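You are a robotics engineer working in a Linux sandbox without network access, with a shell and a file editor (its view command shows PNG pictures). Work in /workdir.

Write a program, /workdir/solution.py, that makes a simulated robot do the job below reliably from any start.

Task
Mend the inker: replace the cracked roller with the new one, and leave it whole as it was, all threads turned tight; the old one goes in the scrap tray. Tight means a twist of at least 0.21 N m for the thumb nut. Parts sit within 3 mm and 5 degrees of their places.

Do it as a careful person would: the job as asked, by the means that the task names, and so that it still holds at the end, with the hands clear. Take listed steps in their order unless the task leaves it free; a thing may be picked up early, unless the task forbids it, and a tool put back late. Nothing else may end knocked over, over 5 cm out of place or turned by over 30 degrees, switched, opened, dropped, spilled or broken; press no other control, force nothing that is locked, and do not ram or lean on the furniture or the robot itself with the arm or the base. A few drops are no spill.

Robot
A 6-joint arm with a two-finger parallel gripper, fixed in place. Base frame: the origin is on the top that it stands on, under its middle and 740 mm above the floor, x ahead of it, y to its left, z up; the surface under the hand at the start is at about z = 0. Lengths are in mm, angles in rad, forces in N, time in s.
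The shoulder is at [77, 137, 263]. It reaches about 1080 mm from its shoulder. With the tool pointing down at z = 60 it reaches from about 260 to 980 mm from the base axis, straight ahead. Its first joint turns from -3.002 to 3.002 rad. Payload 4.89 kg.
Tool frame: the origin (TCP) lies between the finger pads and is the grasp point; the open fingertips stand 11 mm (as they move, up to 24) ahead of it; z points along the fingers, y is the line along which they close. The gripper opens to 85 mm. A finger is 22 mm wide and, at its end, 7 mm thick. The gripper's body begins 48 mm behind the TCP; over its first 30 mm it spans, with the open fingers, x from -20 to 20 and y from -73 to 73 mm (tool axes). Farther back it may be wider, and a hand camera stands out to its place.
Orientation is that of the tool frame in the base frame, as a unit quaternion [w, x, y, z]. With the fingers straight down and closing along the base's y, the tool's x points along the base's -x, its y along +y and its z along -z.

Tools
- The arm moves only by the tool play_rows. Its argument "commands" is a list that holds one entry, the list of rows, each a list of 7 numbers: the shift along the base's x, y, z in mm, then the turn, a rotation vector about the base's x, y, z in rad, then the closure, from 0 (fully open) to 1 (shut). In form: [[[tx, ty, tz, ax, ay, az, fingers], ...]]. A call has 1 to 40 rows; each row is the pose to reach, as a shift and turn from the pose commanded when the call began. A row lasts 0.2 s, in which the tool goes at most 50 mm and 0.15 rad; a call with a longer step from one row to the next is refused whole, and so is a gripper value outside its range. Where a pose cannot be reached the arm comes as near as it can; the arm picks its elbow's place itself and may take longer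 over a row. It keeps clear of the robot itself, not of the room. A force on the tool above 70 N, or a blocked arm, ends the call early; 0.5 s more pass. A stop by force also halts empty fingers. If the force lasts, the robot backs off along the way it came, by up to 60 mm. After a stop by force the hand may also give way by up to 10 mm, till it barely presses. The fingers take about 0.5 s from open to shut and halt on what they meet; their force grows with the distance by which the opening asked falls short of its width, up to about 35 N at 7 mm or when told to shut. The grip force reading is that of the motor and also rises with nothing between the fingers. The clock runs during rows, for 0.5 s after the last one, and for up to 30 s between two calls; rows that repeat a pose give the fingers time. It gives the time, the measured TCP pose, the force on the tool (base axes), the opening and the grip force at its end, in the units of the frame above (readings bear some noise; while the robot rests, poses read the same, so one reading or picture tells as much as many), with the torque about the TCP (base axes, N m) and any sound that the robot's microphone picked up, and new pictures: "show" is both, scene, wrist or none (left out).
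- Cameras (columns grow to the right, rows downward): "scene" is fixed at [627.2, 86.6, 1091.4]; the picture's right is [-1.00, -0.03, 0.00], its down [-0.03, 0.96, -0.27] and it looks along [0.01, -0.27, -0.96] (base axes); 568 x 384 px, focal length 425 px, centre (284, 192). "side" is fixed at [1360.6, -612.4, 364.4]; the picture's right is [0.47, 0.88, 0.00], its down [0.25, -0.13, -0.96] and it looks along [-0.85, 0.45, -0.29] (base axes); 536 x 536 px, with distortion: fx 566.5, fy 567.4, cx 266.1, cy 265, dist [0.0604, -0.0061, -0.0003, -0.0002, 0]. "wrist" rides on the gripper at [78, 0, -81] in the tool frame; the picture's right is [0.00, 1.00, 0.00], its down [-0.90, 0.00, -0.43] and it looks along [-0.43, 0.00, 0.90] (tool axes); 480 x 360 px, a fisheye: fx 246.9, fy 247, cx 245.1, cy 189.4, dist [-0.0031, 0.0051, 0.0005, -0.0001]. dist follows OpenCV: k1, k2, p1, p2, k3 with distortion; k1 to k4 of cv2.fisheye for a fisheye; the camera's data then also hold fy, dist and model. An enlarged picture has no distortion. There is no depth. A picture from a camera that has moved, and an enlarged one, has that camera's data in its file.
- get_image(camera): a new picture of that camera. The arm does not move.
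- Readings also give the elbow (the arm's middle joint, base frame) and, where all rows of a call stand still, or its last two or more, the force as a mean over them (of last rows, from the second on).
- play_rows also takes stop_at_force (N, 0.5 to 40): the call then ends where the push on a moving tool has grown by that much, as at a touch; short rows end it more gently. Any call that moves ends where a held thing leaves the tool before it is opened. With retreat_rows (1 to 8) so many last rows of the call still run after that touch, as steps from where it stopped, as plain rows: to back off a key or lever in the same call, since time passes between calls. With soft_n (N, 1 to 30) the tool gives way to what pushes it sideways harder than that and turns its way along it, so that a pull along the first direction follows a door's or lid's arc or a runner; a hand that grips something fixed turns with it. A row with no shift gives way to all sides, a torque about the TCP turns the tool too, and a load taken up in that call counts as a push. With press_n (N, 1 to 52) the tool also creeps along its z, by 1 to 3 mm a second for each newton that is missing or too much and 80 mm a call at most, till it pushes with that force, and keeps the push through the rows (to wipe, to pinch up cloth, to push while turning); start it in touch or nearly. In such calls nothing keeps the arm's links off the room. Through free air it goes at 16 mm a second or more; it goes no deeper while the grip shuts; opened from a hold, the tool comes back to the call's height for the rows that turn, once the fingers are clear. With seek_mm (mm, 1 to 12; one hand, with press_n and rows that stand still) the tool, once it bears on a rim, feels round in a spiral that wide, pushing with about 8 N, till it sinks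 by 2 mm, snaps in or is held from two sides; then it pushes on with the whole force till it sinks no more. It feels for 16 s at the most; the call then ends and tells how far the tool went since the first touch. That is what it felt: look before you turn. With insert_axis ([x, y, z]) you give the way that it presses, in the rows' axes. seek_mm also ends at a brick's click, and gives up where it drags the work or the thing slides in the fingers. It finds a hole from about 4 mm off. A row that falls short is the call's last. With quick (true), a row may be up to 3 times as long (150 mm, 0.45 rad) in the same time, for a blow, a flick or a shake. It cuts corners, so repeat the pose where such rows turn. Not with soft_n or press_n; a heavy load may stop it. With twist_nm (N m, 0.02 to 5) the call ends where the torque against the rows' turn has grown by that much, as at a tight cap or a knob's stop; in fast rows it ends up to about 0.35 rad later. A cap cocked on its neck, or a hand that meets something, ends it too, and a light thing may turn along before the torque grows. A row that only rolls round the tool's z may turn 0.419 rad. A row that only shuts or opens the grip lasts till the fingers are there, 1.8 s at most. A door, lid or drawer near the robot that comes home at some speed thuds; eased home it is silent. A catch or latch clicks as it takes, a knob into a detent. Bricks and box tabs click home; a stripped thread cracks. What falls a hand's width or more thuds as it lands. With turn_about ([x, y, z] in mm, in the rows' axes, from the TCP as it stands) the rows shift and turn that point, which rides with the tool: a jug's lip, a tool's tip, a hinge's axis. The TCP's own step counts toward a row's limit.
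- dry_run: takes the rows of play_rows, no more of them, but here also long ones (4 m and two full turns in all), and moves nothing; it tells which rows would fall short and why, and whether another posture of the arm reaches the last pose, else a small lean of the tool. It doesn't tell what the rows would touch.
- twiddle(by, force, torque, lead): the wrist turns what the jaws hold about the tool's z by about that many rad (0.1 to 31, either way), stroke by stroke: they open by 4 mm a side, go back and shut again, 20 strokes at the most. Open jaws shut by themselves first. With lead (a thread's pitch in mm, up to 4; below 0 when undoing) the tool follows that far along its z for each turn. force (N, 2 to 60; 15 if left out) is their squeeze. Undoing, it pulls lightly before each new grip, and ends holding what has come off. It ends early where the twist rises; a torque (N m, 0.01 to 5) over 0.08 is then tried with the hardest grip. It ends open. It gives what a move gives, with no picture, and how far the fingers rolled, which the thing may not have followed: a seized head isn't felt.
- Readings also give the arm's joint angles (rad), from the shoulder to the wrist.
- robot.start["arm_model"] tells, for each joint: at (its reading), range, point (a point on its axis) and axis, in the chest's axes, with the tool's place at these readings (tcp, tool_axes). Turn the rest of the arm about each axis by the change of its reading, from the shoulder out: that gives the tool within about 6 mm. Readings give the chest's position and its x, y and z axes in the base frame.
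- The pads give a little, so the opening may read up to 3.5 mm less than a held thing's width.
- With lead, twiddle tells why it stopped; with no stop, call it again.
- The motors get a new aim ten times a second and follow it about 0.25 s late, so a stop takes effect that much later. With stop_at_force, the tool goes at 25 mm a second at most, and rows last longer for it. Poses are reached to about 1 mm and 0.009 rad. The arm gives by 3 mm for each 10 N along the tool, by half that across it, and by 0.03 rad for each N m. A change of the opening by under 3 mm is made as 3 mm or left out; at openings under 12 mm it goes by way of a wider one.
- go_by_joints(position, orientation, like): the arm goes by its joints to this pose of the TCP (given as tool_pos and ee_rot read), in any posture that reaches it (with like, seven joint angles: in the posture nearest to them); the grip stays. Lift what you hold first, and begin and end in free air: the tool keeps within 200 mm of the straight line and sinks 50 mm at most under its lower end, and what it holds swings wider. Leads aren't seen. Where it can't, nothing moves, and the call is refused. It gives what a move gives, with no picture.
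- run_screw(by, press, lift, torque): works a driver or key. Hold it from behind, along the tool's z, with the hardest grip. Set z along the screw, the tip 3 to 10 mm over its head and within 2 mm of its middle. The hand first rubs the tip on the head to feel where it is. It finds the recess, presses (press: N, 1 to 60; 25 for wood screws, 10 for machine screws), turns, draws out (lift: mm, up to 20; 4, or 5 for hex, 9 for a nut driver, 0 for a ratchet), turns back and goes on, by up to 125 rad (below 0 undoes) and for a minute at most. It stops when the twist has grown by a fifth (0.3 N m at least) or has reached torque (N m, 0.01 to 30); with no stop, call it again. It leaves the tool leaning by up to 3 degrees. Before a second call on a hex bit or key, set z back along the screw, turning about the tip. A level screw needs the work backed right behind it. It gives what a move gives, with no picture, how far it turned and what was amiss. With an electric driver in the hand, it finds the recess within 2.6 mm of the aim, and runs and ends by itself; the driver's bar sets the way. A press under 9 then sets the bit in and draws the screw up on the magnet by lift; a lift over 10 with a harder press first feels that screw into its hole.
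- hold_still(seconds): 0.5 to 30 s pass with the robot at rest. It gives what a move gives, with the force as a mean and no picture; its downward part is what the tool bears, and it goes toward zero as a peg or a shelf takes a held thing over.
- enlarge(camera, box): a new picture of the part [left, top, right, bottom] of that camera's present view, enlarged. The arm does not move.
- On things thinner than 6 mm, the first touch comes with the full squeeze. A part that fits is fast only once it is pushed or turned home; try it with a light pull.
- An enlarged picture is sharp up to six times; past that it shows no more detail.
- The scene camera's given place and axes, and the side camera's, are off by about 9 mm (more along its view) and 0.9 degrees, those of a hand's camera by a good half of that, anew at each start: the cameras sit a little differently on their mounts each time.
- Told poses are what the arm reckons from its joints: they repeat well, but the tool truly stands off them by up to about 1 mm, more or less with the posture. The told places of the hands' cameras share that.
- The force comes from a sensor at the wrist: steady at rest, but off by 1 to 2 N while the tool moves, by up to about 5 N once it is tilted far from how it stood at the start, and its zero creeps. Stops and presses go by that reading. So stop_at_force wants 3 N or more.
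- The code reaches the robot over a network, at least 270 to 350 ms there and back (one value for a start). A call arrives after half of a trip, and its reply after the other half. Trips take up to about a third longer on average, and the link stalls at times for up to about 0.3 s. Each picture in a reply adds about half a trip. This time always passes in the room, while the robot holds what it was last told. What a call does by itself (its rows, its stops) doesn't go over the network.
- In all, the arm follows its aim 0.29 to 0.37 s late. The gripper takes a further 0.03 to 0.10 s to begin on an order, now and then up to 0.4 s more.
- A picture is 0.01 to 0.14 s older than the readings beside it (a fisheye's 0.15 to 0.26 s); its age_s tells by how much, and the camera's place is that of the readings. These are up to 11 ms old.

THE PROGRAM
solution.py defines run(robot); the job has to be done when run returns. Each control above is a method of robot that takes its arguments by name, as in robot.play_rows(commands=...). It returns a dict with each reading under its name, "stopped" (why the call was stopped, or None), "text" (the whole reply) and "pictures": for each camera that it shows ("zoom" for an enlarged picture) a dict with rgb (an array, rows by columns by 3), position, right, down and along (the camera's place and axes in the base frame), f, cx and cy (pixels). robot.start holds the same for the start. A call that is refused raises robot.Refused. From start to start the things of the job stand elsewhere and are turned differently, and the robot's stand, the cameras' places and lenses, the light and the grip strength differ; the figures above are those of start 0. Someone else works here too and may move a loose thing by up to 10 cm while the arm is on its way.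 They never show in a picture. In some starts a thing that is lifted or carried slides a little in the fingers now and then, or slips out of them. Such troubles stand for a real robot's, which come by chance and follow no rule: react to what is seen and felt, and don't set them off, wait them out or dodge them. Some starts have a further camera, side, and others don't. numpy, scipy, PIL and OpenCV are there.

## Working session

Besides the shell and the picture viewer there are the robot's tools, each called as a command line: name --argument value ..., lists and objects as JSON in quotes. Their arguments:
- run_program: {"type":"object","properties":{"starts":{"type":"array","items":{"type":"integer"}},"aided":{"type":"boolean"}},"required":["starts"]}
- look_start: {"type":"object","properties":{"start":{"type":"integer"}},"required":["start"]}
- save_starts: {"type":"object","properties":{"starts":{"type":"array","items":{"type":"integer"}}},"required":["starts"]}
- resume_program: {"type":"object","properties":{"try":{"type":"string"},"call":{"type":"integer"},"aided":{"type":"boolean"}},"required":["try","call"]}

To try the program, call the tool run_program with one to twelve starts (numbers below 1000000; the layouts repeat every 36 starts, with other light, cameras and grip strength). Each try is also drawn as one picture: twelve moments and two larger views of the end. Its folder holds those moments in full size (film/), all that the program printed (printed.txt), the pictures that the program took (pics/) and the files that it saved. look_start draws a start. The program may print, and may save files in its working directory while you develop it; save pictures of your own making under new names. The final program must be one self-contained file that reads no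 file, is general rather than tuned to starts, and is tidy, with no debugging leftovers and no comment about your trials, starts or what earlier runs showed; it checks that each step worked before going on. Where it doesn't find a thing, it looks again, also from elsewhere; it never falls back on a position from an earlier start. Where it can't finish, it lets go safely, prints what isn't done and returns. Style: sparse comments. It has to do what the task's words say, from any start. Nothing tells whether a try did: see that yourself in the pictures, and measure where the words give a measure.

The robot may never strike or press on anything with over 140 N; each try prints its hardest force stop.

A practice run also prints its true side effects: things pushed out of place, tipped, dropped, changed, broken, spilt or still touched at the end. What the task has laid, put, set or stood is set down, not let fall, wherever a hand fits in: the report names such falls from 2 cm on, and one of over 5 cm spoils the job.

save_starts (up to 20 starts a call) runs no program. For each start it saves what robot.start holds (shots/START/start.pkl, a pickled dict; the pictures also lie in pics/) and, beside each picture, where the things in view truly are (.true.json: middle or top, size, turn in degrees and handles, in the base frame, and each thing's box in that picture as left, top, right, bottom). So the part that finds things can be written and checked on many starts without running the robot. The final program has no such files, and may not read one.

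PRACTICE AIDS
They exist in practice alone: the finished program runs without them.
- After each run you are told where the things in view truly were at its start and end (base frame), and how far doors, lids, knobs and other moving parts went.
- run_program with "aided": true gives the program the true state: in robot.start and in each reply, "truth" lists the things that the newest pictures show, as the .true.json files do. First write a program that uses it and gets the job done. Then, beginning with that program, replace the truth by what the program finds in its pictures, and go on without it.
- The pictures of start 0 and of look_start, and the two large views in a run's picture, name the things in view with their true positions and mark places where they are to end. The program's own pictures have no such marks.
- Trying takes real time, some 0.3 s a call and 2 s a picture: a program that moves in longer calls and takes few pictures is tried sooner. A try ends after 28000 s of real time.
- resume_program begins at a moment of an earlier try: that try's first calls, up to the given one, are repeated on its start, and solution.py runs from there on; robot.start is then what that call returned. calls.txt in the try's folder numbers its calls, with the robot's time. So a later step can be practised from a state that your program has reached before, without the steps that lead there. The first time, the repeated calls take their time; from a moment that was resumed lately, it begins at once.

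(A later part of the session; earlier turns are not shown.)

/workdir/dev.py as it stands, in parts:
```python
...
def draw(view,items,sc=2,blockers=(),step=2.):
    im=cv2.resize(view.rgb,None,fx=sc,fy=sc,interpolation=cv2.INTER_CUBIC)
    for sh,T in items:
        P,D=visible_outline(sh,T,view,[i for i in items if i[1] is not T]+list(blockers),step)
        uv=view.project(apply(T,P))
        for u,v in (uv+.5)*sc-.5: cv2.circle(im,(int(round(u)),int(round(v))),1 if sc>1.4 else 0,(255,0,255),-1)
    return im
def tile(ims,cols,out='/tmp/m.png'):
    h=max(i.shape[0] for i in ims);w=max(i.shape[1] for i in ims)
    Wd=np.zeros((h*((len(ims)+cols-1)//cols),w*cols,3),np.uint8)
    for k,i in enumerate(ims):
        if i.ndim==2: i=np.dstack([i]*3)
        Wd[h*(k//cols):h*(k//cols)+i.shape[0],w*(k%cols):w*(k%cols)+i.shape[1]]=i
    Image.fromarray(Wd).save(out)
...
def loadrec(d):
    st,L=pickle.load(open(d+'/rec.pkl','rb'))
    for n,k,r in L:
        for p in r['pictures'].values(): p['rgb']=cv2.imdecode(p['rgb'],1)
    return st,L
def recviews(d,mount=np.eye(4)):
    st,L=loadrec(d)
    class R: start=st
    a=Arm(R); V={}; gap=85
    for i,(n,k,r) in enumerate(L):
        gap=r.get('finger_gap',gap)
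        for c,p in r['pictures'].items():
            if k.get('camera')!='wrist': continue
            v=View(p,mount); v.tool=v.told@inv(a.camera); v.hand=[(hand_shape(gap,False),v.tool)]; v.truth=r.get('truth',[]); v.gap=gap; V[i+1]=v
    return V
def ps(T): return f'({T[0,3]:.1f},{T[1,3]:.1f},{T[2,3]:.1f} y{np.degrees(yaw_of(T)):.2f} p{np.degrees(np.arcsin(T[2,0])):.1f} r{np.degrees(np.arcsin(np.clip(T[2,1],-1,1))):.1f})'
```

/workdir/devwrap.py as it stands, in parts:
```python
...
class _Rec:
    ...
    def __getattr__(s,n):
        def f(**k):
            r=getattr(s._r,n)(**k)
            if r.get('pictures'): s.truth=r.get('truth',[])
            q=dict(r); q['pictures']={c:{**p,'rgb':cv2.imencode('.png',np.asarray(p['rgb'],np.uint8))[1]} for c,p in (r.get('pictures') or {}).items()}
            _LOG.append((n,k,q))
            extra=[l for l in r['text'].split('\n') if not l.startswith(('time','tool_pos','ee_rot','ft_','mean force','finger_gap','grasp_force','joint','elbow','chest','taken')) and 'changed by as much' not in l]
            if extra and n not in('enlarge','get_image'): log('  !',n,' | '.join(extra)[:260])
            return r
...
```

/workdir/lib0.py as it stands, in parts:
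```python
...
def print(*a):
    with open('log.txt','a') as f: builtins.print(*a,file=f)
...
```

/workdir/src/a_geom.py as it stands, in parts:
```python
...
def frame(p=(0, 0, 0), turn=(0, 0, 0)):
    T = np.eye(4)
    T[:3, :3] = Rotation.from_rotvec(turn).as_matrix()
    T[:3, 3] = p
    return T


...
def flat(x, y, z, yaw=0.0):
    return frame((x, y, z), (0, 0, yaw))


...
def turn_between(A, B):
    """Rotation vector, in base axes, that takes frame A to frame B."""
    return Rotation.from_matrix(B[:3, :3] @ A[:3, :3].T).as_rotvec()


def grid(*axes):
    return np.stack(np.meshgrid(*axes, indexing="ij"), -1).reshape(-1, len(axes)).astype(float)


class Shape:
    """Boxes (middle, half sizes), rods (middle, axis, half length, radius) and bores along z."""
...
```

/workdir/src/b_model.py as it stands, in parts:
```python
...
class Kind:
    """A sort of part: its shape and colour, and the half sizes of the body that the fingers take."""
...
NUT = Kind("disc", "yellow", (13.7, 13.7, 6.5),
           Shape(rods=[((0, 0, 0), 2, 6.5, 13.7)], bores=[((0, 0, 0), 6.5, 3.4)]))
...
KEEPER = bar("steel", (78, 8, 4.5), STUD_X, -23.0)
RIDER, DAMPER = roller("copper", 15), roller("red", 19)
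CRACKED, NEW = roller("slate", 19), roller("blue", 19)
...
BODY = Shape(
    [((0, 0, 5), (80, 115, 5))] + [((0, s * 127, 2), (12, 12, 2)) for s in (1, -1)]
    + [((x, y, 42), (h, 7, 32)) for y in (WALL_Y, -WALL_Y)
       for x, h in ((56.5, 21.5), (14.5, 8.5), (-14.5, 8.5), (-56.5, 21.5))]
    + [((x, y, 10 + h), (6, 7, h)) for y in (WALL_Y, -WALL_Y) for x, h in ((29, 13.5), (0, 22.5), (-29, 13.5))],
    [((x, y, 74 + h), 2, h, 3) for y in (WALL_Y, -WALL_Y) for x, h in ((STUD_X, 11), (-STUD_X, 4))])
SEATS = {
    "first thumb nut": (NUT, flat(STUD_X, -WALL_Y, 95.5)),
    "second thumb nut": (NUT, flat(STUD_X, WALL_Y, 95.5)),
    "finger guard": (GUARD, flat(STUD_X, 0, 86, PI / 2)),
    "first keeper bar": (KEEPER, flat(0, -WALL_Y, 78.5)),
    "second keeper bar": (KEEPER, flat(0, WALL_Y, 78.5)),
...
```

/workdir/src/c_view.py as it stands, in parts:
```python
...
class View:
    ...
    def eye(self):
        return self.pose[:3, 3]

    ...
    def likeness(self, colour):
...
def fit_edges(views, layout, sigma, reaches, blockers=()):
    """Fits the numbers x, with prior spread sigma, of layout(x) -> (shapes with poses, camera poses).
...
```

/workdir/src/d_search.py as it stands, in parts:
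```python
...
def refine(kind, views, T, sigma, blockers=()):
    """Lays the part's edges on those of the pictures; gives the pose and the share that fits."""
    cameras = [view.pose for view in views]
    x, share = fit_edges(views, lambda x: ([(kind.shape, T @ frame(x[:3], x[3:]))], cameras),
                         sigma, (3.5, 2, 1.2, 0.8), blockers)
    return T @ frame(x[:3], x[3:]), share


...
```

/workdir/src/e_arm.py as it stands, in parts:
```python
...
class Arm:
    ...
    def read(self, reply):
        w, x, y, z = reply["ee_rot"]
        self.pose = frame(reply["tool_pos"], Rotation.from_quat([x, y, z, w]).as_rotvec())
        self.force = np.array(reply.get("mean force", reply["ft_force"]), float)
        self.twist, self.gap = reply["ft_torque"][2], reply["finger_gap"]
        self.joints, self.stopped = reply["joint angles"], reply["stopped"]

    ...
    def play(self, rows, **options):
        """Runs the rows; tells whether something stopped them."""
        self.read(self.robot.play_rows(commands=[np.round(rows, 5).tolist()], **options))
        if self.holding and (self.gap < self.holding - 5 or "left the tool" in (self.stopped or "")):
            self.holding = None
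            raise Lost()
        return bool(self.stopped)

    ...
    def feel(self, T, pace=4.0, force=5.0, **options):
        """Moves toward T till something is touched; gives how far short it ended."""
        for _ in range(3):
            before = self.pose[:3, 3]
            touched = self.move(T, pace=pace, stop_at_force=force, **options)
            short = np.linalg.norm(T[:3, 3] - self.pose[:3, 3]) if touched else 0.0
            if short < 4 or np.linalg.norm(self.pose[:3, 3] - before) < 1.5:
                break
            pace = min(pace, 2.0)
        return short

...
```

```bash
cd /workdir && cat > /tmp/t1.py <<'E'
exec(open('/workdir/dev.py').read())
mount=frame((0.5,3.0,5.0),(np.radians(-0.2),np.radians(-0.3),np.radians(0.2)))
V=recviews('runs/012_start3',mount)
print(sorted(V)[:60])
def tr(v,name,near):
    c=[t for t in v.truth if t['name']==name]
    return min(c,key=lambda t:np.linalg.norm(np.array(t['centre'])-near))
ims=[]
for i in (87,91,97,167,185,194):
    v=V[i]; t=tr(v,'thumb nut',v.tool[:3,3]); print(i,v.rgb.shape,v.gap,ps(v.tool),t)
    ims.append(draw(v,[(NUT.shape,flat(*t['centre']))],sc=1,step=1))
tile(ims,3)
E
python3 /tmp/t1.py
```

```text
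[2, 4, 7, 9, 11, 13, 15, 87, 91, 97, 167, 174, 178, 185, 188, 194, 197, 205, 208, 215, 224, 227, 234, 246, 250, 255, 258, 265, 277, 280, 287, 305, 307, 309, 311, 317, 320, 324, 332, 334, 336, 349, 353, 356, 360, 365, 367, 369, 373, 378, 381, 385, 390, 396, 398, 400, 403, 405, 407, 410]
87 (480, 480, 3) 26.0 (552.0,-177.3,135.9 y-48.63 p0.1 r0.1) {'name': 'thumb nut', 'centre': [552.0, -177.0, 115.0], 'size': [28.0, 28.0, 13.0], 'yaw': -72.0, 'tilt': 0, 'foot_top_z': [109.0, 122.0]}
91 (480, 480, 3) 26.0 (628.8,-177.1,144.1 y-134.73 p-0.0 r0.1) {'name': 'thumb nut', 'centre': [629.0, -177.0, 124.0], 'size': [28.0, 28.0, 13.0], 'yaw': -158.0, 'tilt': 0, 'foot_top_z': [117.0, 130.0]}
97 (480, 480, 3) 60.1 (629.0,-177.5,142.6 y-135.20 p3.5 r0.1) {'name': 'thumb nut', 'centre': [627.0, -180.0, 7.0], 'size': [28.0, 28.0, 13.0], 'yaw': -158.0, 'tilt': 0, 'foot_top_z': [0.0, 13.0]}
167 (480, 480, 3) 26.0 (416.7,-41.3,135.4 y-42.31 p-0.3 r0.2) {'name': 'thumb nut', 'centre': [417.0, -41.0, 115.0], 'size': [28.0, 28.0, 13.0], 'yaw': -66.0, 'tilt': 0, 'foot_top_z': [108.0, 121.0]}
185 (480, 480, 3) 26.0 (424.8,20.8,49.5 y-45.06 p-1.5 r0.4) {'name': 'thumb nut', 'centre': [425.0, 21.0, 32.0], 'size': [28.0, 28.0, 13.0], 'yaw': 68.0, 'tilt': 180, 'foot_top_z': [25.0, 38.0]}
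194 (480, 480, 3) 60.1 (428.0,44.8,143.1 y-45.07 p1.0 r-0.4) {'name': 'thumb nut', 'centre': [430.0, 45.0, 7.0], 'size': [28.0, 28.0, 13.0], 'yaw': 68.0, 'tilt': 180, 'foot_top_z': [0.0, 13.0]}
```

View /tmp/m.png

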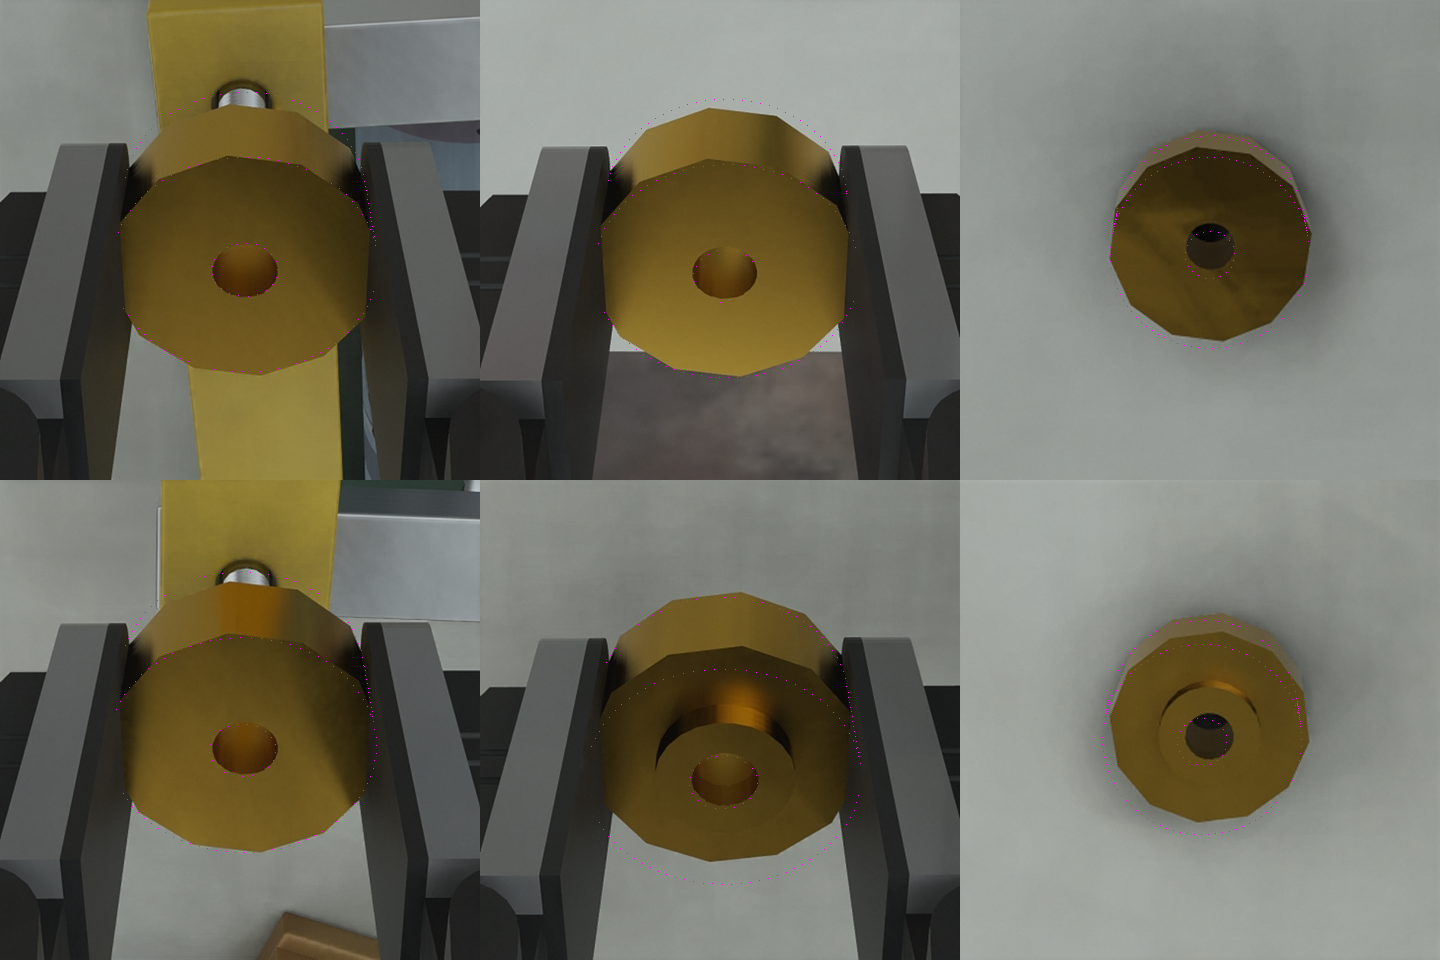

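```bash
cd /workdir && cat > /tmp/t2.py <<'E'
exec(open('/workdir/dev.py').read())
mount=frame((0.5,3.0,5.0),(np.radians(-0.2),np.radians(-0.3),np.radians(0.2)))
V=recviews('runs/012_start3',mount)
ims=[]
for i,kind,T in ((471,KEEPER,flat(660,-288,4.5,np.radians(134.7))),(475,KEEPER,flat(660,-288,4.5,np.radians(134.7))),(356,RIDER,flat(585,-9,15,np.radians(135)))):
    v=V[i]; print(v.rgb.shape)
    P,s=refine(kind,[v],T,(3,3,1e-4,1e-4,1e-4,.03)); print(ps(P),s)
    im=draw(v,[(kind.shape,P)],sc=2.2,step=2); ims.append(im); print(im.shape)
Image.fromarray(np.hstack([cv2.copyMakeBorder(i,0,max(j.shape[0] for j in ims)-i.shape[0],0,0,0) for i in ims])).save('/tmp/m.png')
E
python3 /tmp/t2.py
```

```text
(480, 480, 3)
(659.6,-287.8,4.5 y134.68 p0.0 r-0.0) 0.958904109589041
(1056, 1056, 3)
(480, 480, 3)
(659.9,-288.0,4.5 y134.75 p0.0 r0.0) 0.9863013698630136
(1056, 1056, 3)
(480, 480, 3)
(585.5,-10.2,15.0 y135.15 p0.0 r0.0) 0.8514851485148515
(1056, 1056, 3)
```

View /tmp/m.png

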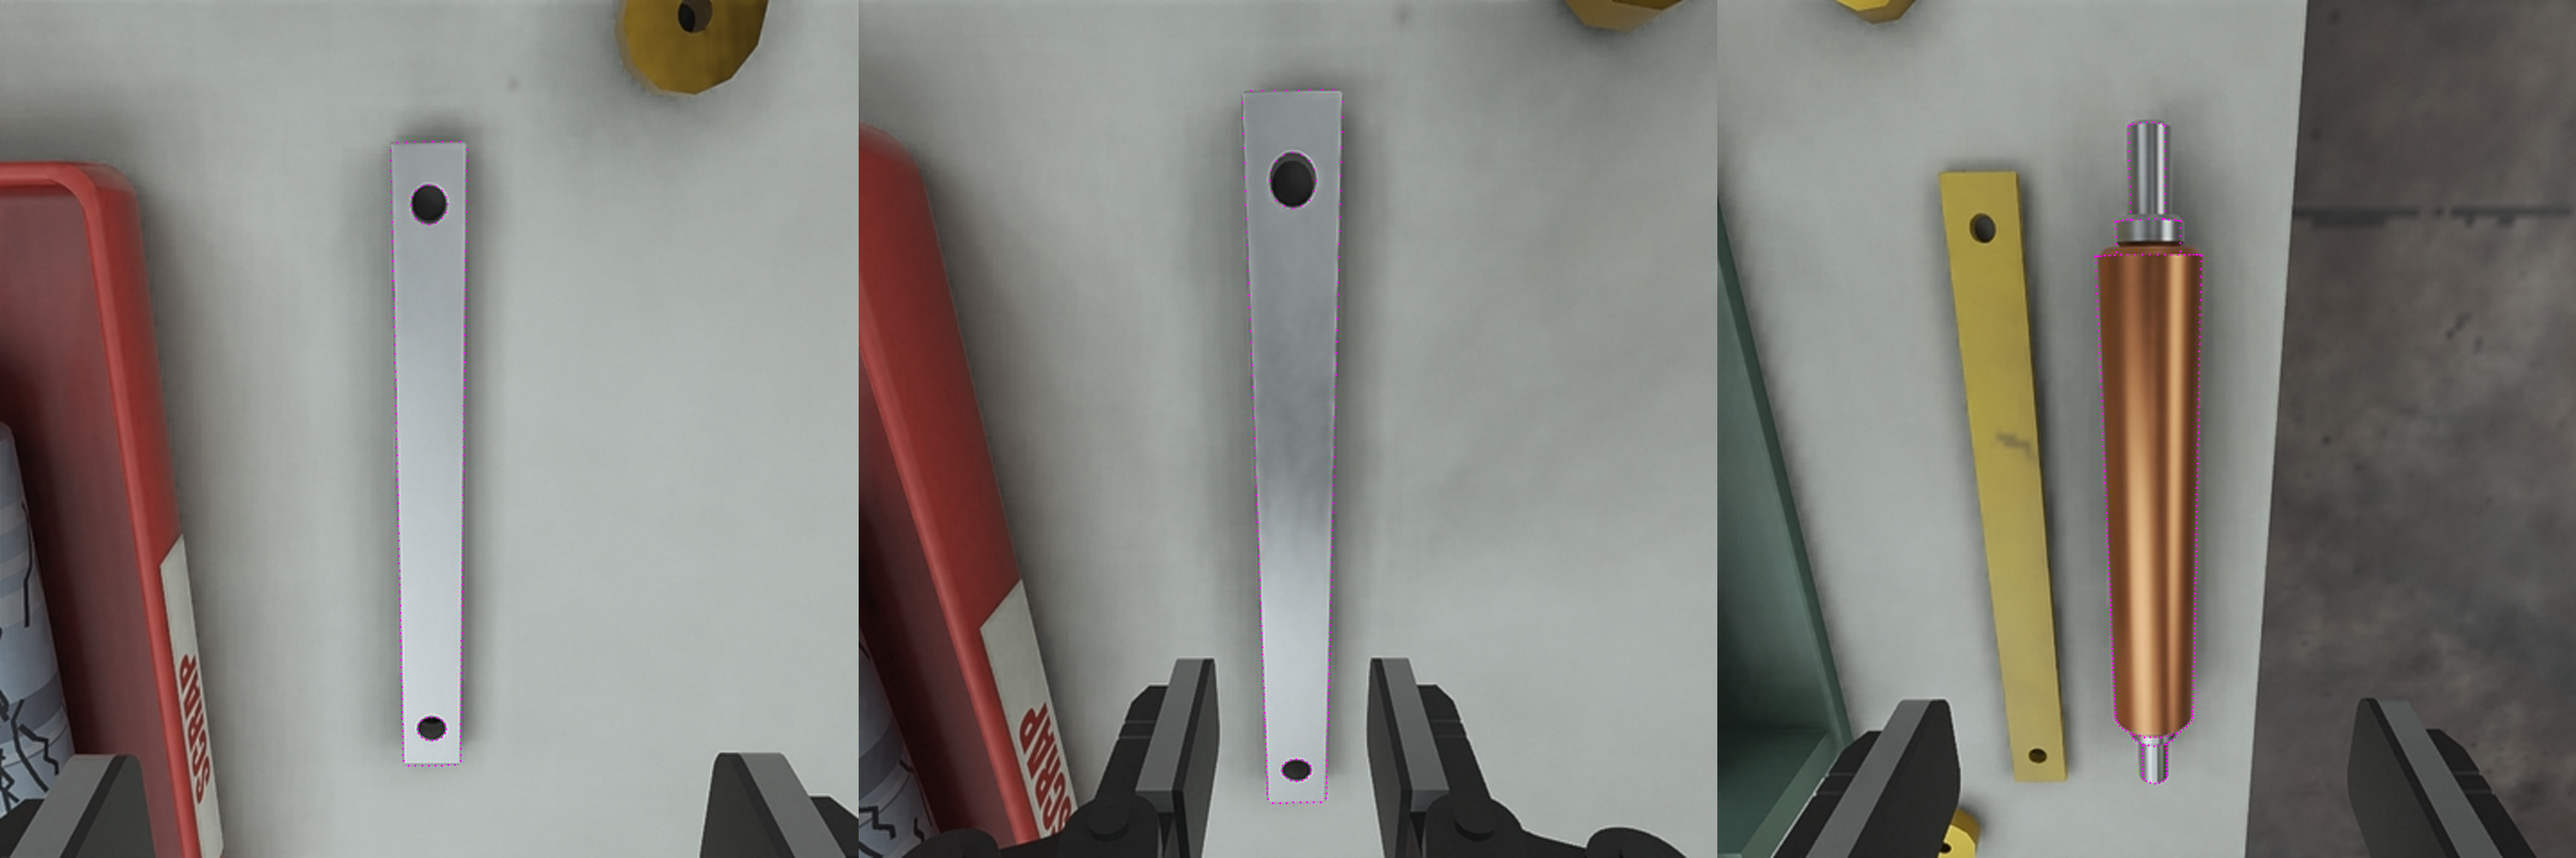

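```bash
cd /workdir && cat > /tmp/t3.py <<'E'
exec(open('/workdir/dev.py').read())
st,L=loadrec('runs/012_start3')
V=recviews('runs/012_start3')
# recalibrate
views=[V[i] for i in (4,7,9,11,13)]
model=[(k.shape,T) for k,T in SEATS.values()]+[(BODY,np.eye(4))]
ink=flat(438.1,-156.1,0,np.radians(44.9)); g=frame((0.5,3,5))
def layout(x):
    i,m=ink@flat(x[6],x[7],0,x[8]),g@frame(x[:3],x[3:6])
    return [(s,i@T) for s,T in model],[v.told@m for v in views]
x,sh=fit_edges(views,layout,(5,5,7,.01,.01,.01,10,10,.03),(5,3,2,1.2,.8)); mount=g@frame(x[:3],x[3:6]); print(ps(mount),sh)
np.save('/tmp/mount12.npy',mount)
for v in V.values(): v.pose=v.told@mount
K=[(234,660,-288,4.5,134.7),(471,660,-288,4.5,134.7),(475,660,-288,4.5,134.7),(265,375,65,4.5,45.2),(381,375,65,4.5,45.2),(385,375,65,4.5,45.2),(246,371,-88.5,78.5,44.9),(504,506,-224.5,78.5,44.8)]
for hx,hy,r in ((78,8,3.9),(78,7.85,3.9),(78,7.75,3.9),(77.8,7.75,3.8),(77.8,7.75,4.0),(78,7.65,3.9)):
    k=Kind('bar','steel',(78,8,4.5),Shape([((0,0,0),(hx,hy,4.5))],bores=[((s,0,0),4.5,r) for s in(66,-66)]))
    o=[]
    for i,X,Y,Z,a in K:
        P,s=refine(k,[V[i]],flat(X,Y,Z,np.radians(a)),(3,3,2.5,.03,.03,.03)); o.append((P[2,3]-Z,np.degrees(P[2,0]),s))
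    o=np.array(o); print(hx,hy,r,o[:,0].round(1),o[:,1].round(1),o[:,2].mean().round(2))
for h,rr,sr in ((78.5,15,4.8),(78.5,14.8,4.8),(78.5,14.6,4.8),(79.5,14.7,4.8),(78.5,14.7,5),(78.5,14.7,4.6)):
    k=Kind('rod','copper',(80,15,15),Shape(rods=[((0,0,0),0,a,b) for a,b in ((h,rr),(87,9),(109,sr))]))
    o=[]
    for i in (287,356,360):
        P,s=refine(k,[V[i]],flat(585.5,-10,15,np.radians(135)),(3,3,2.5,1e-4,.03,.03)); o.append((P[2,3]-15,np.degrees(P[2,0]),s))
    o=np.array(o); print(h,rr,sr,o[:,0].round(1),o[:,1].round(1),o[:,2].mean().round(2))
v=V[360]; P,s=refine(RIDER,[v],flat(585.5,-10,15,np.radians(135)),(3,3,1e-4,1e-4,1e-4,.03))
a=draw(v,[(RIDER.shape,P)],sc=4,step=.7)[:900,500:1400]
v=V[324]; P,s=refine(NEW,[v],flat(289.3,139.7,25,np.radians(49))@frame(turn=(0,.09,0)),(3,3,1,1e-4,.02,.03))
b=draw(v,[(NEW.shape,P)],sc=4,step=.7)[:900,500:1400]
tile([a,b],2)
for i in (168,169,170,240,241,242,391,392): print(i,L[i-1][0],len(L[i-1][1].get('commands',[[]])[0]),L[i-1][2]['text'].replace('\n',' | ')[:60],'...',[ (k,L[i-1][2][k]) for k in ('finger_gap','grasp_force','stopped')],[l for l in L[i-1][2]['text'].split('\n') if 'sound' in l or 'thud' in l])
E
python3 /tmp/t3.py
```

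```text
(0.5,3.0,5.0 y0.20 p0.3 r-0.2) 0.7577220077220077
78 8 3.9 [-2.4 -3.2 -1.3 -2.4 -2.3 -1.4 -1.1 -1.5] [-1.6 -1.8 -0.9 -1.5 -1.2 -1.  -0.8 -1.3] 0.97
78 7.85 3.9 [-1.1 -1.5 -0.3 -1.  -0.4 -0.5  0.1  0. ] [-0.4 -0.5 -0.1 -0.3  0.2 -0.2  0.2 -0. ] 1.0
78 7.75 3.9 [-0.  -0.1  0.4 -0.   1.1  0.3  1.1  0.7] [0.6 0.5 0.6 0.7 1.3 0.6 1.  0.6] 0.99
77.8 7.75 3.8 [0.2 0.2 0.6 0.3 1.2 0.4 1.3 1.1] [0.6 0.5 0.6 0.7 1.  0.6 1.  1.1] 1.0
77.8 7.75 4.0 [0.1 0.1 0.7 0.2 1.2 0.5 1.4 0.9] [0.7 0.6 0.9 0.8 1.2 0.8 1.1 0.8] 0.97
78 7.65 3.9 [1.1 1.4 1.4 1.1 2.  1.4 2.2 1.9] [1.7 1.6 1.5 1.8 2.  1.6 1.9 1.7] 0.95
78.5 15 4.8 [-3.1 -2.  -2. ] [-1.5 -1.  -0.9] 0.84
78.5 14.8 4.8 [-1.4 -1.2 -0.7] [-0.5 -0.5 -0.2] 0.82
78.5 14.6 4.8 [-0.3 -0.3  0.1] [ 0.1 -0.1  0.1] 0.84
79.5 14.7 4.8 [-1.1 -1.5 -0.9] [-0.7 -1.2 -0.5] 0.8
78.5 14.7 5 [-0.8 -0.6 -0.2] [-0.1 -0.1  0. ] 0.86
78.5 14.7 4.6 [-0.9 -0.7 -0.3] [-0.3 -0.2  0. ] 0.84Traceback (most recent call last):
  File "/tmp/t3.py", line 32, in <module>
    for i in (168,169,170,240,241,242,391,392): print(i,L[i-1][0],len(L[i-1][1].get('commands',[[]])[0]),L[i-1][2]['text'].replace('\n',' | ')[:60],'...',[ (k,L[i-1][2][k]) for k in ('finger_gap','grasp_force','stopped')],[l for l in L[i-1][2]['text'].split('\n') if 'sound' in l or 'thud' in l])
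                                                                                                                                                               ~~~~~~~~~^^^
KeyError: 'finger_gap'
```

View /tmp/m.png

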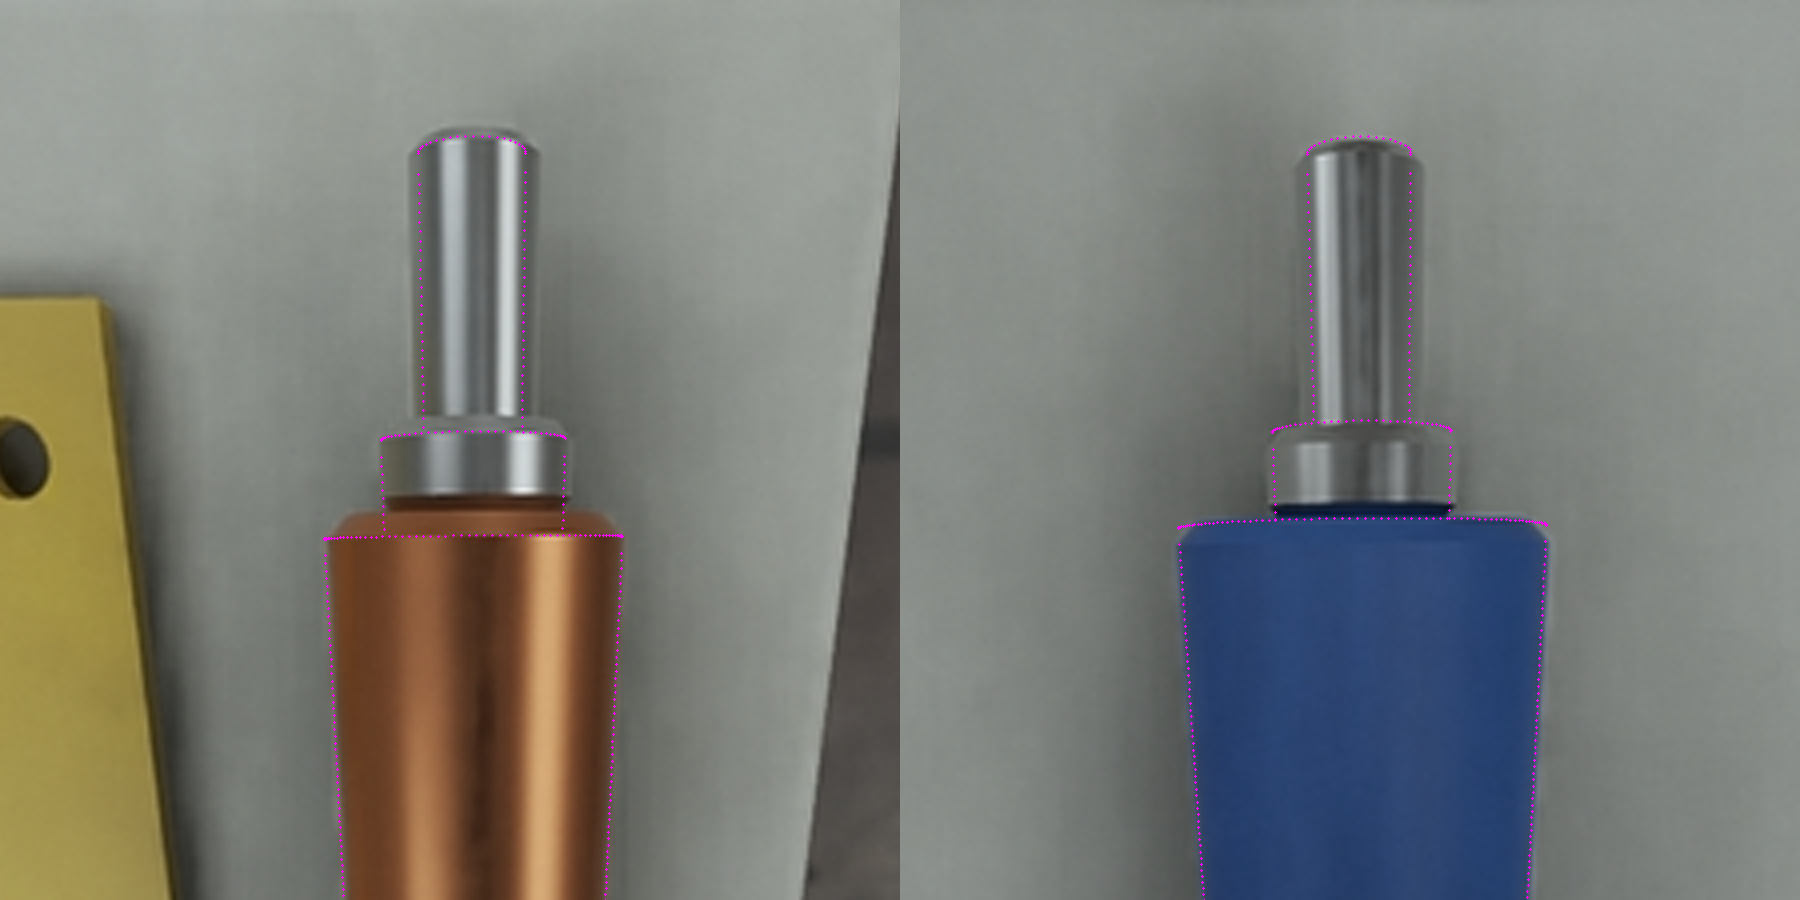

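```bash
cd /workdir && cat > /tmp/t4.py <<'E'
exec(open('/workdir/dev.py').read())
st,L=loadrec('runs/012_start3')
for i in (169,241,391): 
    r=L[i-1][2]; print(i,L[i-1][0],len(L[i-1][1].get('commands',[[]])[0]),r['text'].replace('\n',' | ')[:700]); print(L[i-2][2].get('time'),L[i-3][2].get('time'))
V=recviews('runs/012_start3',np.load('/tmp/mount12.npy'))
ims=[]
for i in (396,398,400): ims.append(cv2.resize(V[i].rgb,None,fx=1.3,fy=1.3))
for i in (396,398,400): ims.append(cv2.resize((V[i].likeness('steel')*255).astype(np.uint8),None,fx=1.3,fy=1.3))
tile(ims,3)
E
python3 /tmp/t4.py; grep hunt runs/012_start3/log.txt | head -20
```

```text
169 play_rows 5 time: 329.8 | tool_pos: [428.6, 46.1, 146.4] | ee_rot: [0.001, 0.924, -0.383, 0.005] | ft_force: [-0.8, 0.2, 0.3] | ft_torque: [-0.06, -0.13, 0.01] | finger_gap: 0.0 | grasp_force: 31.3 | joint angles: [-0.243, -0.017, 0.0, 2.463, 2.456, 1.574, -2.599] | elbow: [55.1, 9.1, 688.1] | joints allow a turn about the tool's z of: [5.585, -0.349] | chest position: [-0.1, 0.2, 263.1] | chest axes: [[1.0, 0.0, 0.0], [0.0, 1.0, 0.0], [0.0, 0.0, 1.0]] | heard: thud | stopped in row 5: the held thing left the tool; the commanded pose is now the measured one
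None None
241 play_rows 9 time: 466.7 | tool_pos: [354.6, -104.7, 111.6] | ee_rot: [0.003, 0.925, 0.38, 0.0] | ft_force: [-0.8, 0.5, 1.2] | ft_torque: [-0.08, -0.11, 0.04] | finger_gap: 0.0 | grasp_force: 33.0 | joint angles: [-0.782, -0.054, 0.0, 2.646, 2.597, 1.573, 1.58] | elbow: [49.0, 21.0, 687.1] | joints allow a turn about the tool's z of: [1.396, -4.538] | chest position: [-0.1, 0.2, 263.1] | chest axes: [[1.0, 0.0, 0.0], [0.0, 1.0, 0.0], [0.0, 0.0, 1.0]] | stopped in row 6: the held thing left the tool; the commanded pose is now the measured one
464.8 463.2
391 play_rows 11 time: 725.1 | tool_pos: [356.9, -20.0, 144.0] | ee_rot: [0.006, 0.923, 0.384, 0.0] | ft_force: [-0.4, 0.0, -0.2] | ft_torque: [-0.03, -0.06, 0.02] | finger_gap: 0.0 | grasp_force: 32.5 | joint angles: [-0.527, -0.232, 0.0, 2.641, 2.419, 1.578, 1.826] | elbow: [-21.1, 55.0, 677.1] | joints allow a turn about the tool's z of: [1.222, -4.887] | chest position: [-0.1, 0.2, 263.1] | chest axes: [[1.0, 0.0, 0.0], [0.0, 1.0, 0.0], [0.0, 0.0, 1.0]] | stopped in row 7: the held thing left the tool; the commanded pose is now the measured one
None 722.1
[400] hunt second keeper bar 0 0.72 (506.4,-223.9,72.1 y43.4 p0.2 r41.5) ERR [-153.6, 64.1, 68.1] y-2 t0
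[407] hunt second keeper bar 1 0.75 (658.2,-285.7,13.3 y133.9 p4.1 r7.3) ERR [-1.8, 2.3, 9.3] y89 t0
[407] hunt second keeper bar 1 0.67 (613.3,-406.2,40.6 y134.8 p2.8 r-4.3) ERR [-46.7, -118.2, 36.6] y90 t0
[414] hunt second keeper bar 2 0.68 (368.0,31.0,4.7 y41.8 p2.6 r16.1) ERR [-0.0, -1.0, 0.7] y87 t0
```

View /tmp/m.png

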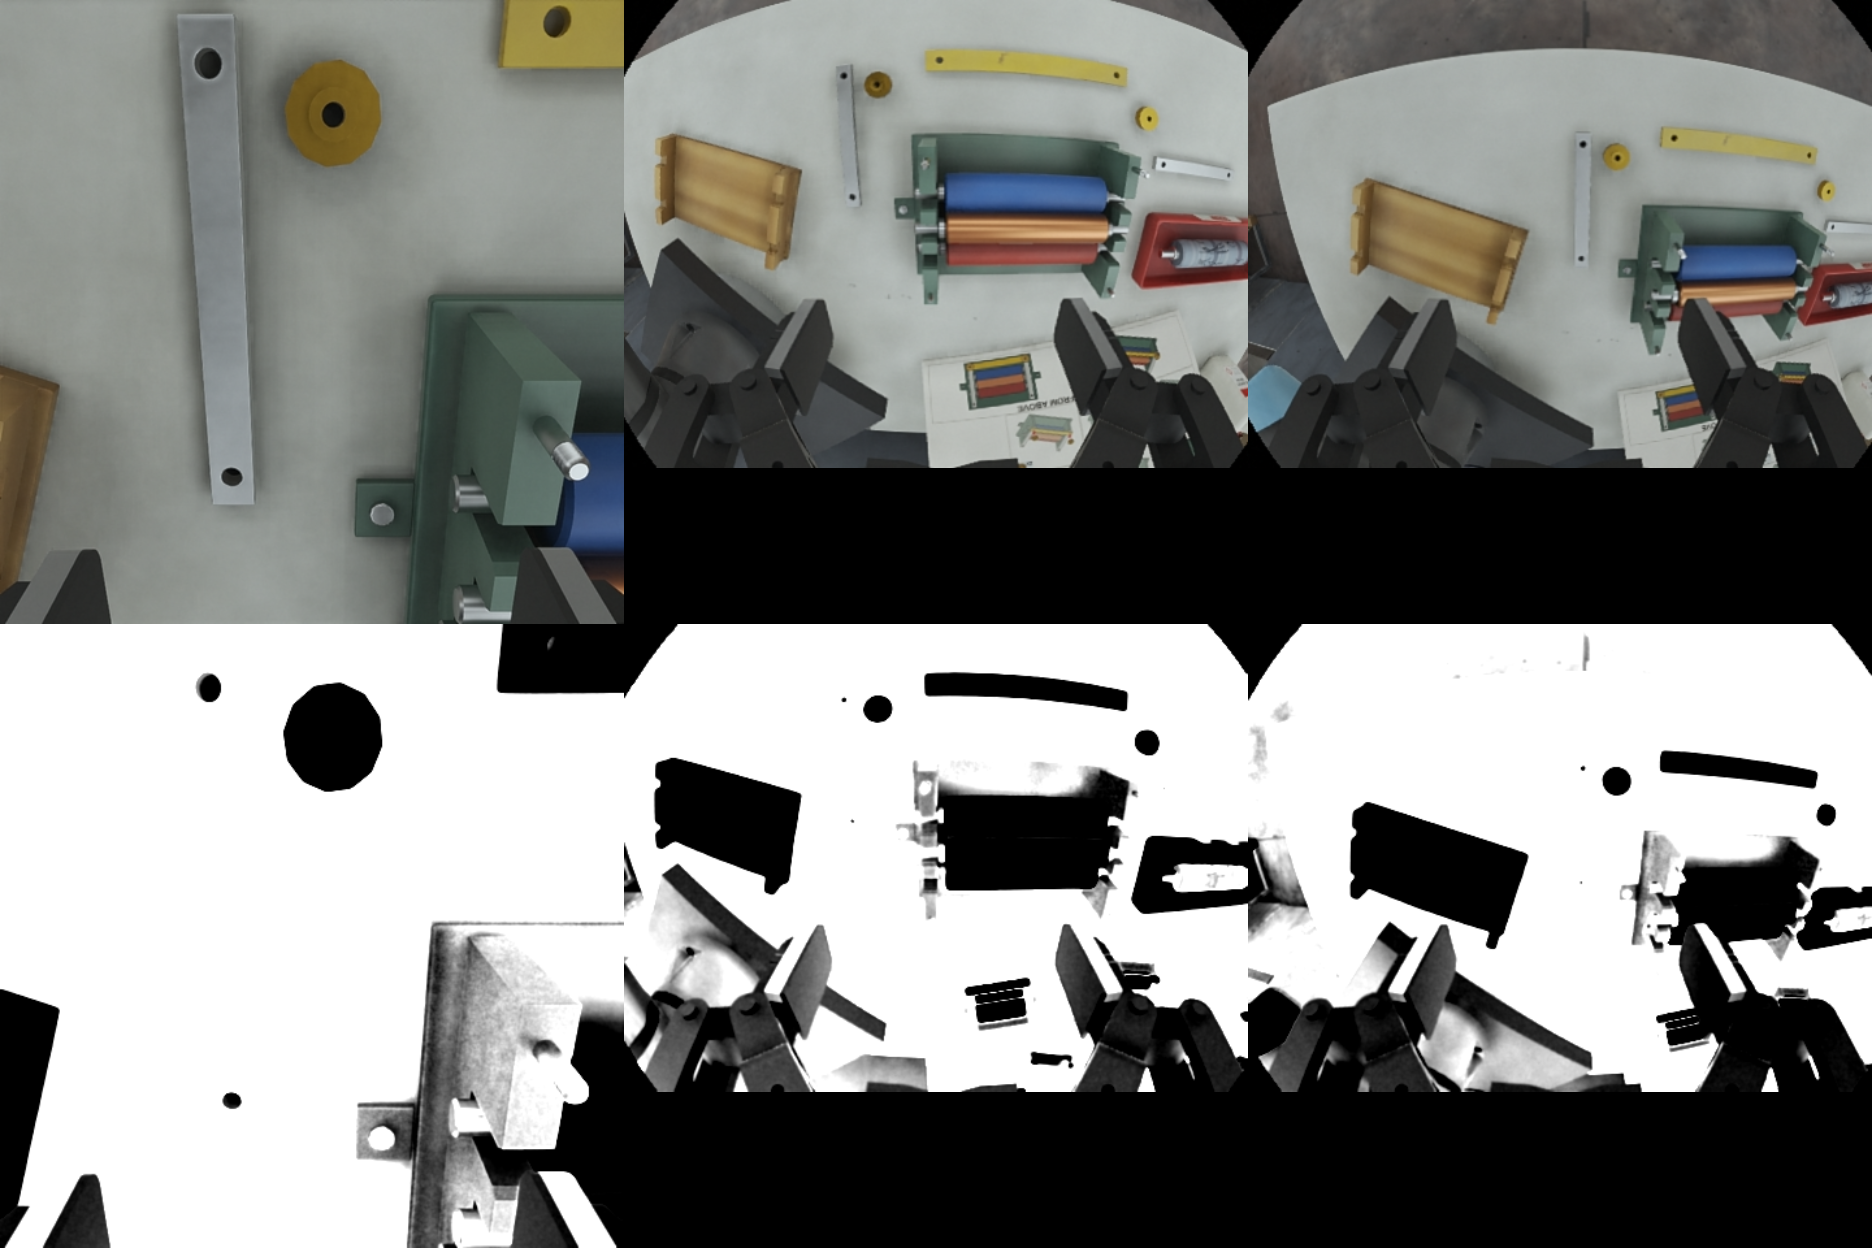

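```bash
cd /workdir && cat > /tmp/t5.py <<'E'
exec(open('/workdir/dev.py').read())
np.set_printoptions(suppress=True,linewidth=200,precision=2)
st,L=loadrec('runs/012_start3')
def pose(r):
    w,x,y,z=r['ee_rot']; return frame(r['tool_pos'],Rotation.from_quat([x,y,z,w]).as_rotvec())
C=pose(st); rows=[]
for i,(n,k,r) in enumerate(L):
    if n!='play_rows': continue
    row=np.array(k['commands'][0][-1]); M=pose(r)
    N=frame(turn=row[3:6])@C; N[:3,3]=C[:3,3]+row[:3]; C=N
    if r['stopped']: C=M
    e=np.r_[M[:3,3]-C[:3,3],np.degrees(turn_between(C,M))]
    rows.append((i+1,len(k['commands'][0]),row,e,r['stopped']))
for i,n,row,e,s in rows:
    if 18<=i<=36 or 336<=i<=350 or 434<=i<=450: print(i,n,np.r_[row[:3],np.degrees(row[3:6])],e,'STOP' if s else '')
E
python3 /tmp/t5.py
```

```text
18 2 [0.   0.   0.   0.   0.   0.11] [-0.22 -0.3   0.24 -0.1  -0.19 -0.32] 
19 1 [ 0.    0.   -0.55  0.    0.    0.  ] [-0.12 -0.1  -0.51  0.01 -0.21 -0.32] 
20 1 [ 0.   -0.33  0.    0.    0.    0.  ] [-0.22  0.23 -0.41 -0.1  -0.19 -0.32] 
21 1 [ 0.   -0.33  0.    0.    0.    0.  ] [-0.22  0.57 -0.41  0.01 -0.21 -0.32] 
22 1 [ 0.   -0.33  0.    0.    0.    0.  ] [-0.22  0.9  -0.41 -0.1  -0.19 -0.32] 
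23 1 [ 0.   -0.33  0.    0.    0.    0.  ] [-0.22 -0.37 -0.61  0.01 -0.21 -0.32] 
24 1 [0.   0.79 0.   0.   0.   0.  ] [-0.22  0.35 -0.61 -0.1  -0.19 -0.32] 
25 2 [0. 0. 0. 0. 0. 0.] [-0.32  0.35 -0.61  0.01 -0.21 -0.32] 
26 2 [0. 0. 0. 0. 0. 0.] [-0.22  0.55 -0.41  0.01 -0.21  0.04] 
27 15 [  0.     0.     0.     0.     0.   332.09] [-0.02  0.75  0.69 -0.16  0.05  0.28] 
28 4 [0.   0.   3.12 0.   0.   0.  ] [-0.02  0.75 -2.43 -0.16  0.05  0.38] 
29 1 [ 0.  0. -2.  0.  0.  0.] [-0.02  0.75 -0.43 -0.16  0.05  0.38] 
30 16 [   0.      0.      0.      0.      0.   -332.54] [-0.12  0.55 -0.23  0.15 -0.12 -0.08] 
31 1 [ 0.  -0.4  0.   0.   0.   0. ] [-0.32 -0.65 -0.43  0.15 -0.12  0.14] 
32 1 [0.   0.72 0.   0.   0.   0.  ] [-0.12  0.04 -0.43  0.15 -0.12  0.14] 
33 2 [0. 0. 0. 0. 0. 0.] [-0.12  0.04 -0.43  0.15 -0.12  0.14] 
34 2 [0. 0. 0. 0. 0. 0.] [-0.12  0.04 -0.33  0.15 -0.12  0.14] 
35 15 [  0.     0.     0.     0.     0.   332.37] [-0.12  0.14  0.77  0.11 -0.2   0.19] 
36 4 [0.   0.   3.12 0.   0.   0.  ] [-0.12  0.14 -2.36  0.11 -0.2   0.09] 
337 1 [-1.29  0.91  0.57 -0.19 -0.37 -0.13] [ 0.71 -0.72  0.06  0.03 -0.5  -0.09] 
338 1 [-0.72  0.    0.    0.    0.35  0.23] [-0.17 -0.62 -0.04 -0.37 -0.31  0.18] 
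339 1 [ 0.4   0.    0.    0.    0.   -0.12] [-0.48 -0.52 -0.04 -0.37 -0.31  0.3 ] 
340 1 [ 0.33  0.    0.    0.    0.   -0.12] [ 0.59 -0.62 -0.14  0.02  0.02 -0.09] 
341 1 [-0.65  0.    0.    0.    0.    0.24] [-0.27 -0.62 -0.44 -0.37 -0.31  0.18] 
342 1 [ 0.4   0.    0.    0.    0.   -0.12] [-0.67 -0.52 -0.44 -0.37 -0.31  0.29] 
343 1 [ 0.4   0.    0.    0.    0.   -0.12] [ 0.33 -0.62 -0.44 -0.37 -0.3   0.41] 
344 1 [-0.58  0.    0.    0.    0.   -0.12] [-0.8  -0.42  0.06 -0.31 -0.46  0.02] 
345 1 [0.61 0.   0.   0.   0.   0.24] [ 0.39 -0.62 -0.14 -0.37 -0.31 -0.22] 
346 1 [-0.65  0.    0.    0.    0.    0.24] [-0.47 -0.62 -0.24 -0.37 -0.31  0.05] 
347 1 [ 0.4   0.    0.    0.    0.   -0.12] [ 0.53 -0.72 -0.54 -0.22 -0.24  0.17] 
348 32 [  0.   0. -47.   0.   0.   0.] [0. 0. 0. 0. 0. 0.] STOP
350 2 [0. 0. 0. 0. 0. 0.] [-0.1  0.2 -0.2  0.   0.   0. ] 
435 1 [ 0.13 -0.16 -0.25  0.16  0.43  0.1 ] [-0.19  0.32  0.14 -0.06 -0.13 -0.25] 
436 1 [ 0.   -0.25  0.    0.    0.    0.  ] [-0.29  0.57  0.14 -0.06 -0.13 -0.25] 
437 1 [ 0.   -0.25  0.    0.    0.    0.  ] [-0.19 -0.78  0.04 -0.06 -0.13 -0.25] 
438 1 [0.   0.87 0.   0.   0.   0.  ] [-0.29  0.05 -0.16 -0.06 -0.13 -0.25] 
439 1 [ 0.   -0.32  0.57  0.    0.    0.  ] [-0.29  0.17  0.07 -0.06 -0.13 -0.25] 
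440 1 [ 0.   -0.18  0.    0.    0.    0.  ] [-0.29  0.45 -0.03 -0.06 -0.13 -0.25] 
441 1 [ 0.   -0.25  0.    0.    0.    0.  ] [-0.39 -0.79 -0.13 -0.06 -0.13 -0.25] 
442 1 [0.  0.8 0.  0.  0.  0. ] [-0.29 -0.09 -0.33 -0.06 -0.13 -0.25] 
443 1 [ 0.   -0.25  0.    0.    0.    0.  ] [-0.19  0.06 -0.33 -0.06 -0.13 -0.25] 
444 1 [ 0.   -0.18  0.    0.    0.    0.  ] [-0.19  0.24 -0.33 -0.06 -0.13 -0.25] 
445 1 [ 0.   -0.18  0.    0.    0.    0.  ] [-0.19  0.42 -0.33 -0.06 -0.13 -0.25] 
446 19 [  0.   0. -28.   0.   0.   0.] [0. 0. 0. 0. 0. 0.] STOP
447 10 [ -0.1    0.9  -14.4   -0.11  -0.04  -0.26] [0. 0. 0. 0. 0. 0.] STOP
448 8 [ -0.4    0.8  -11.1   -0.04   0.11  -0.25] [0. 0. 0. 0. 0. 0.] STOP
450 10 [ 0.    0.   27.72  0.    0.    0.  ] [ 0.6   0.3  -0.22 -0.32  0.49  0.  ] 
```

```bash
cd /workdir && cat >> /tmp/t5.py <<'E'
print('-----')
P=np.array([r['tool_pos'] for n,k,r in L if n=='play_rows' and not r['stopped']]); idx=np.array([i+1 for i,(n,k,r) in enumerate(L) if n=='play_rows' and not r['stopped']])
for a in range(3):
    u=np.unique(P[:,a].round(0),return_index=True)[1]; x=P[u,a]
    qs=np.arange(1.0,2.2,.0002); c=np.array([np.exp(2j*np.pi*x/q).mean() for q in qs]); j=abs(c).argmax()
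    print(a,len(x),qs[j],abs(c[j]),np.angle(c[j])/2/np.pi*qs[j], st['tool_pos'][a]%qs[j])
E
python3 /tmp/t5.py | sed -n '/-----/,$p'
```

```text
-----
0 75 1.0883999999999903 0.31701919434304976 -0.2966589022006439 0.6452000000028688
1 80 1.3315999999999635 0.2817415459069235 -0.5772761452802873 0.6787999999911483
2 90 1.053999999999994 0.2760289040719857 -0.06629274411108692 0.4000000000020929
```

```bash
cd /workdir && cat >> /tmp/t5.py <<'E'
print('=====')
D=[];prev=None
for i,(n,k,r) in enumerate(L):
    if n!='play_rows': continue
    if prev is not None and not r['stopped'] and not prev['stopped'] and np.linalg.norm(r['ft_force'])<4.5 and np.linalg.norm(prev['ft_force'])<4.5:
        row=np.array(k['commands'][0][-1])
        for a in range(2):
            if row[a]!=0: D.append((i+1,row[a],r['tool_pos'][a]-prev['tool_pos'][a],len(k['commands'][0]),'stop_at_force' in k))
    prev=r
D=np.array(D)
import matplotlib; matplotlib.use('Agg'); import matplotlib.pyplot as plt
f,ax=plt.subplots(1,3,figsize=(16,5))
ax[0].scatter(D[:,1],D[:,2],s=8,c=D[:,4]); ax[0].set_xlim(-4,4); ax[0].set_ylim(-4,4); ax[0].grid()
ax[1].scatter(abs(D[:,1]),(D[:,2]-D[:,1])*np.sign(D[:,1]),s=8,c=D[:,4]); ax[1].set_xscale('log')
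x=D[abs(D[:,2])>3,2]; qs=np.arange(1.0,2.2,.0001); ax[2].plot(qs,[np.cos(2*np.pi*x/q).mean() for q in qs])
plt.savefig('/tmp/m.png')
E
python3 /tmp/t5.py | sed -n '/=====/,$p'
```

```text
=====Traceback (most recent call last):
  File "/tmp/t5.py", line 32, in <module>
    import matplotlib; matplotlib.use('Agg'); import matplotlib.pyplot as plt
    ^^^^^^^^^^^^^^^^^
ModuleNotFoundError: No module named 'matplotlib'
```

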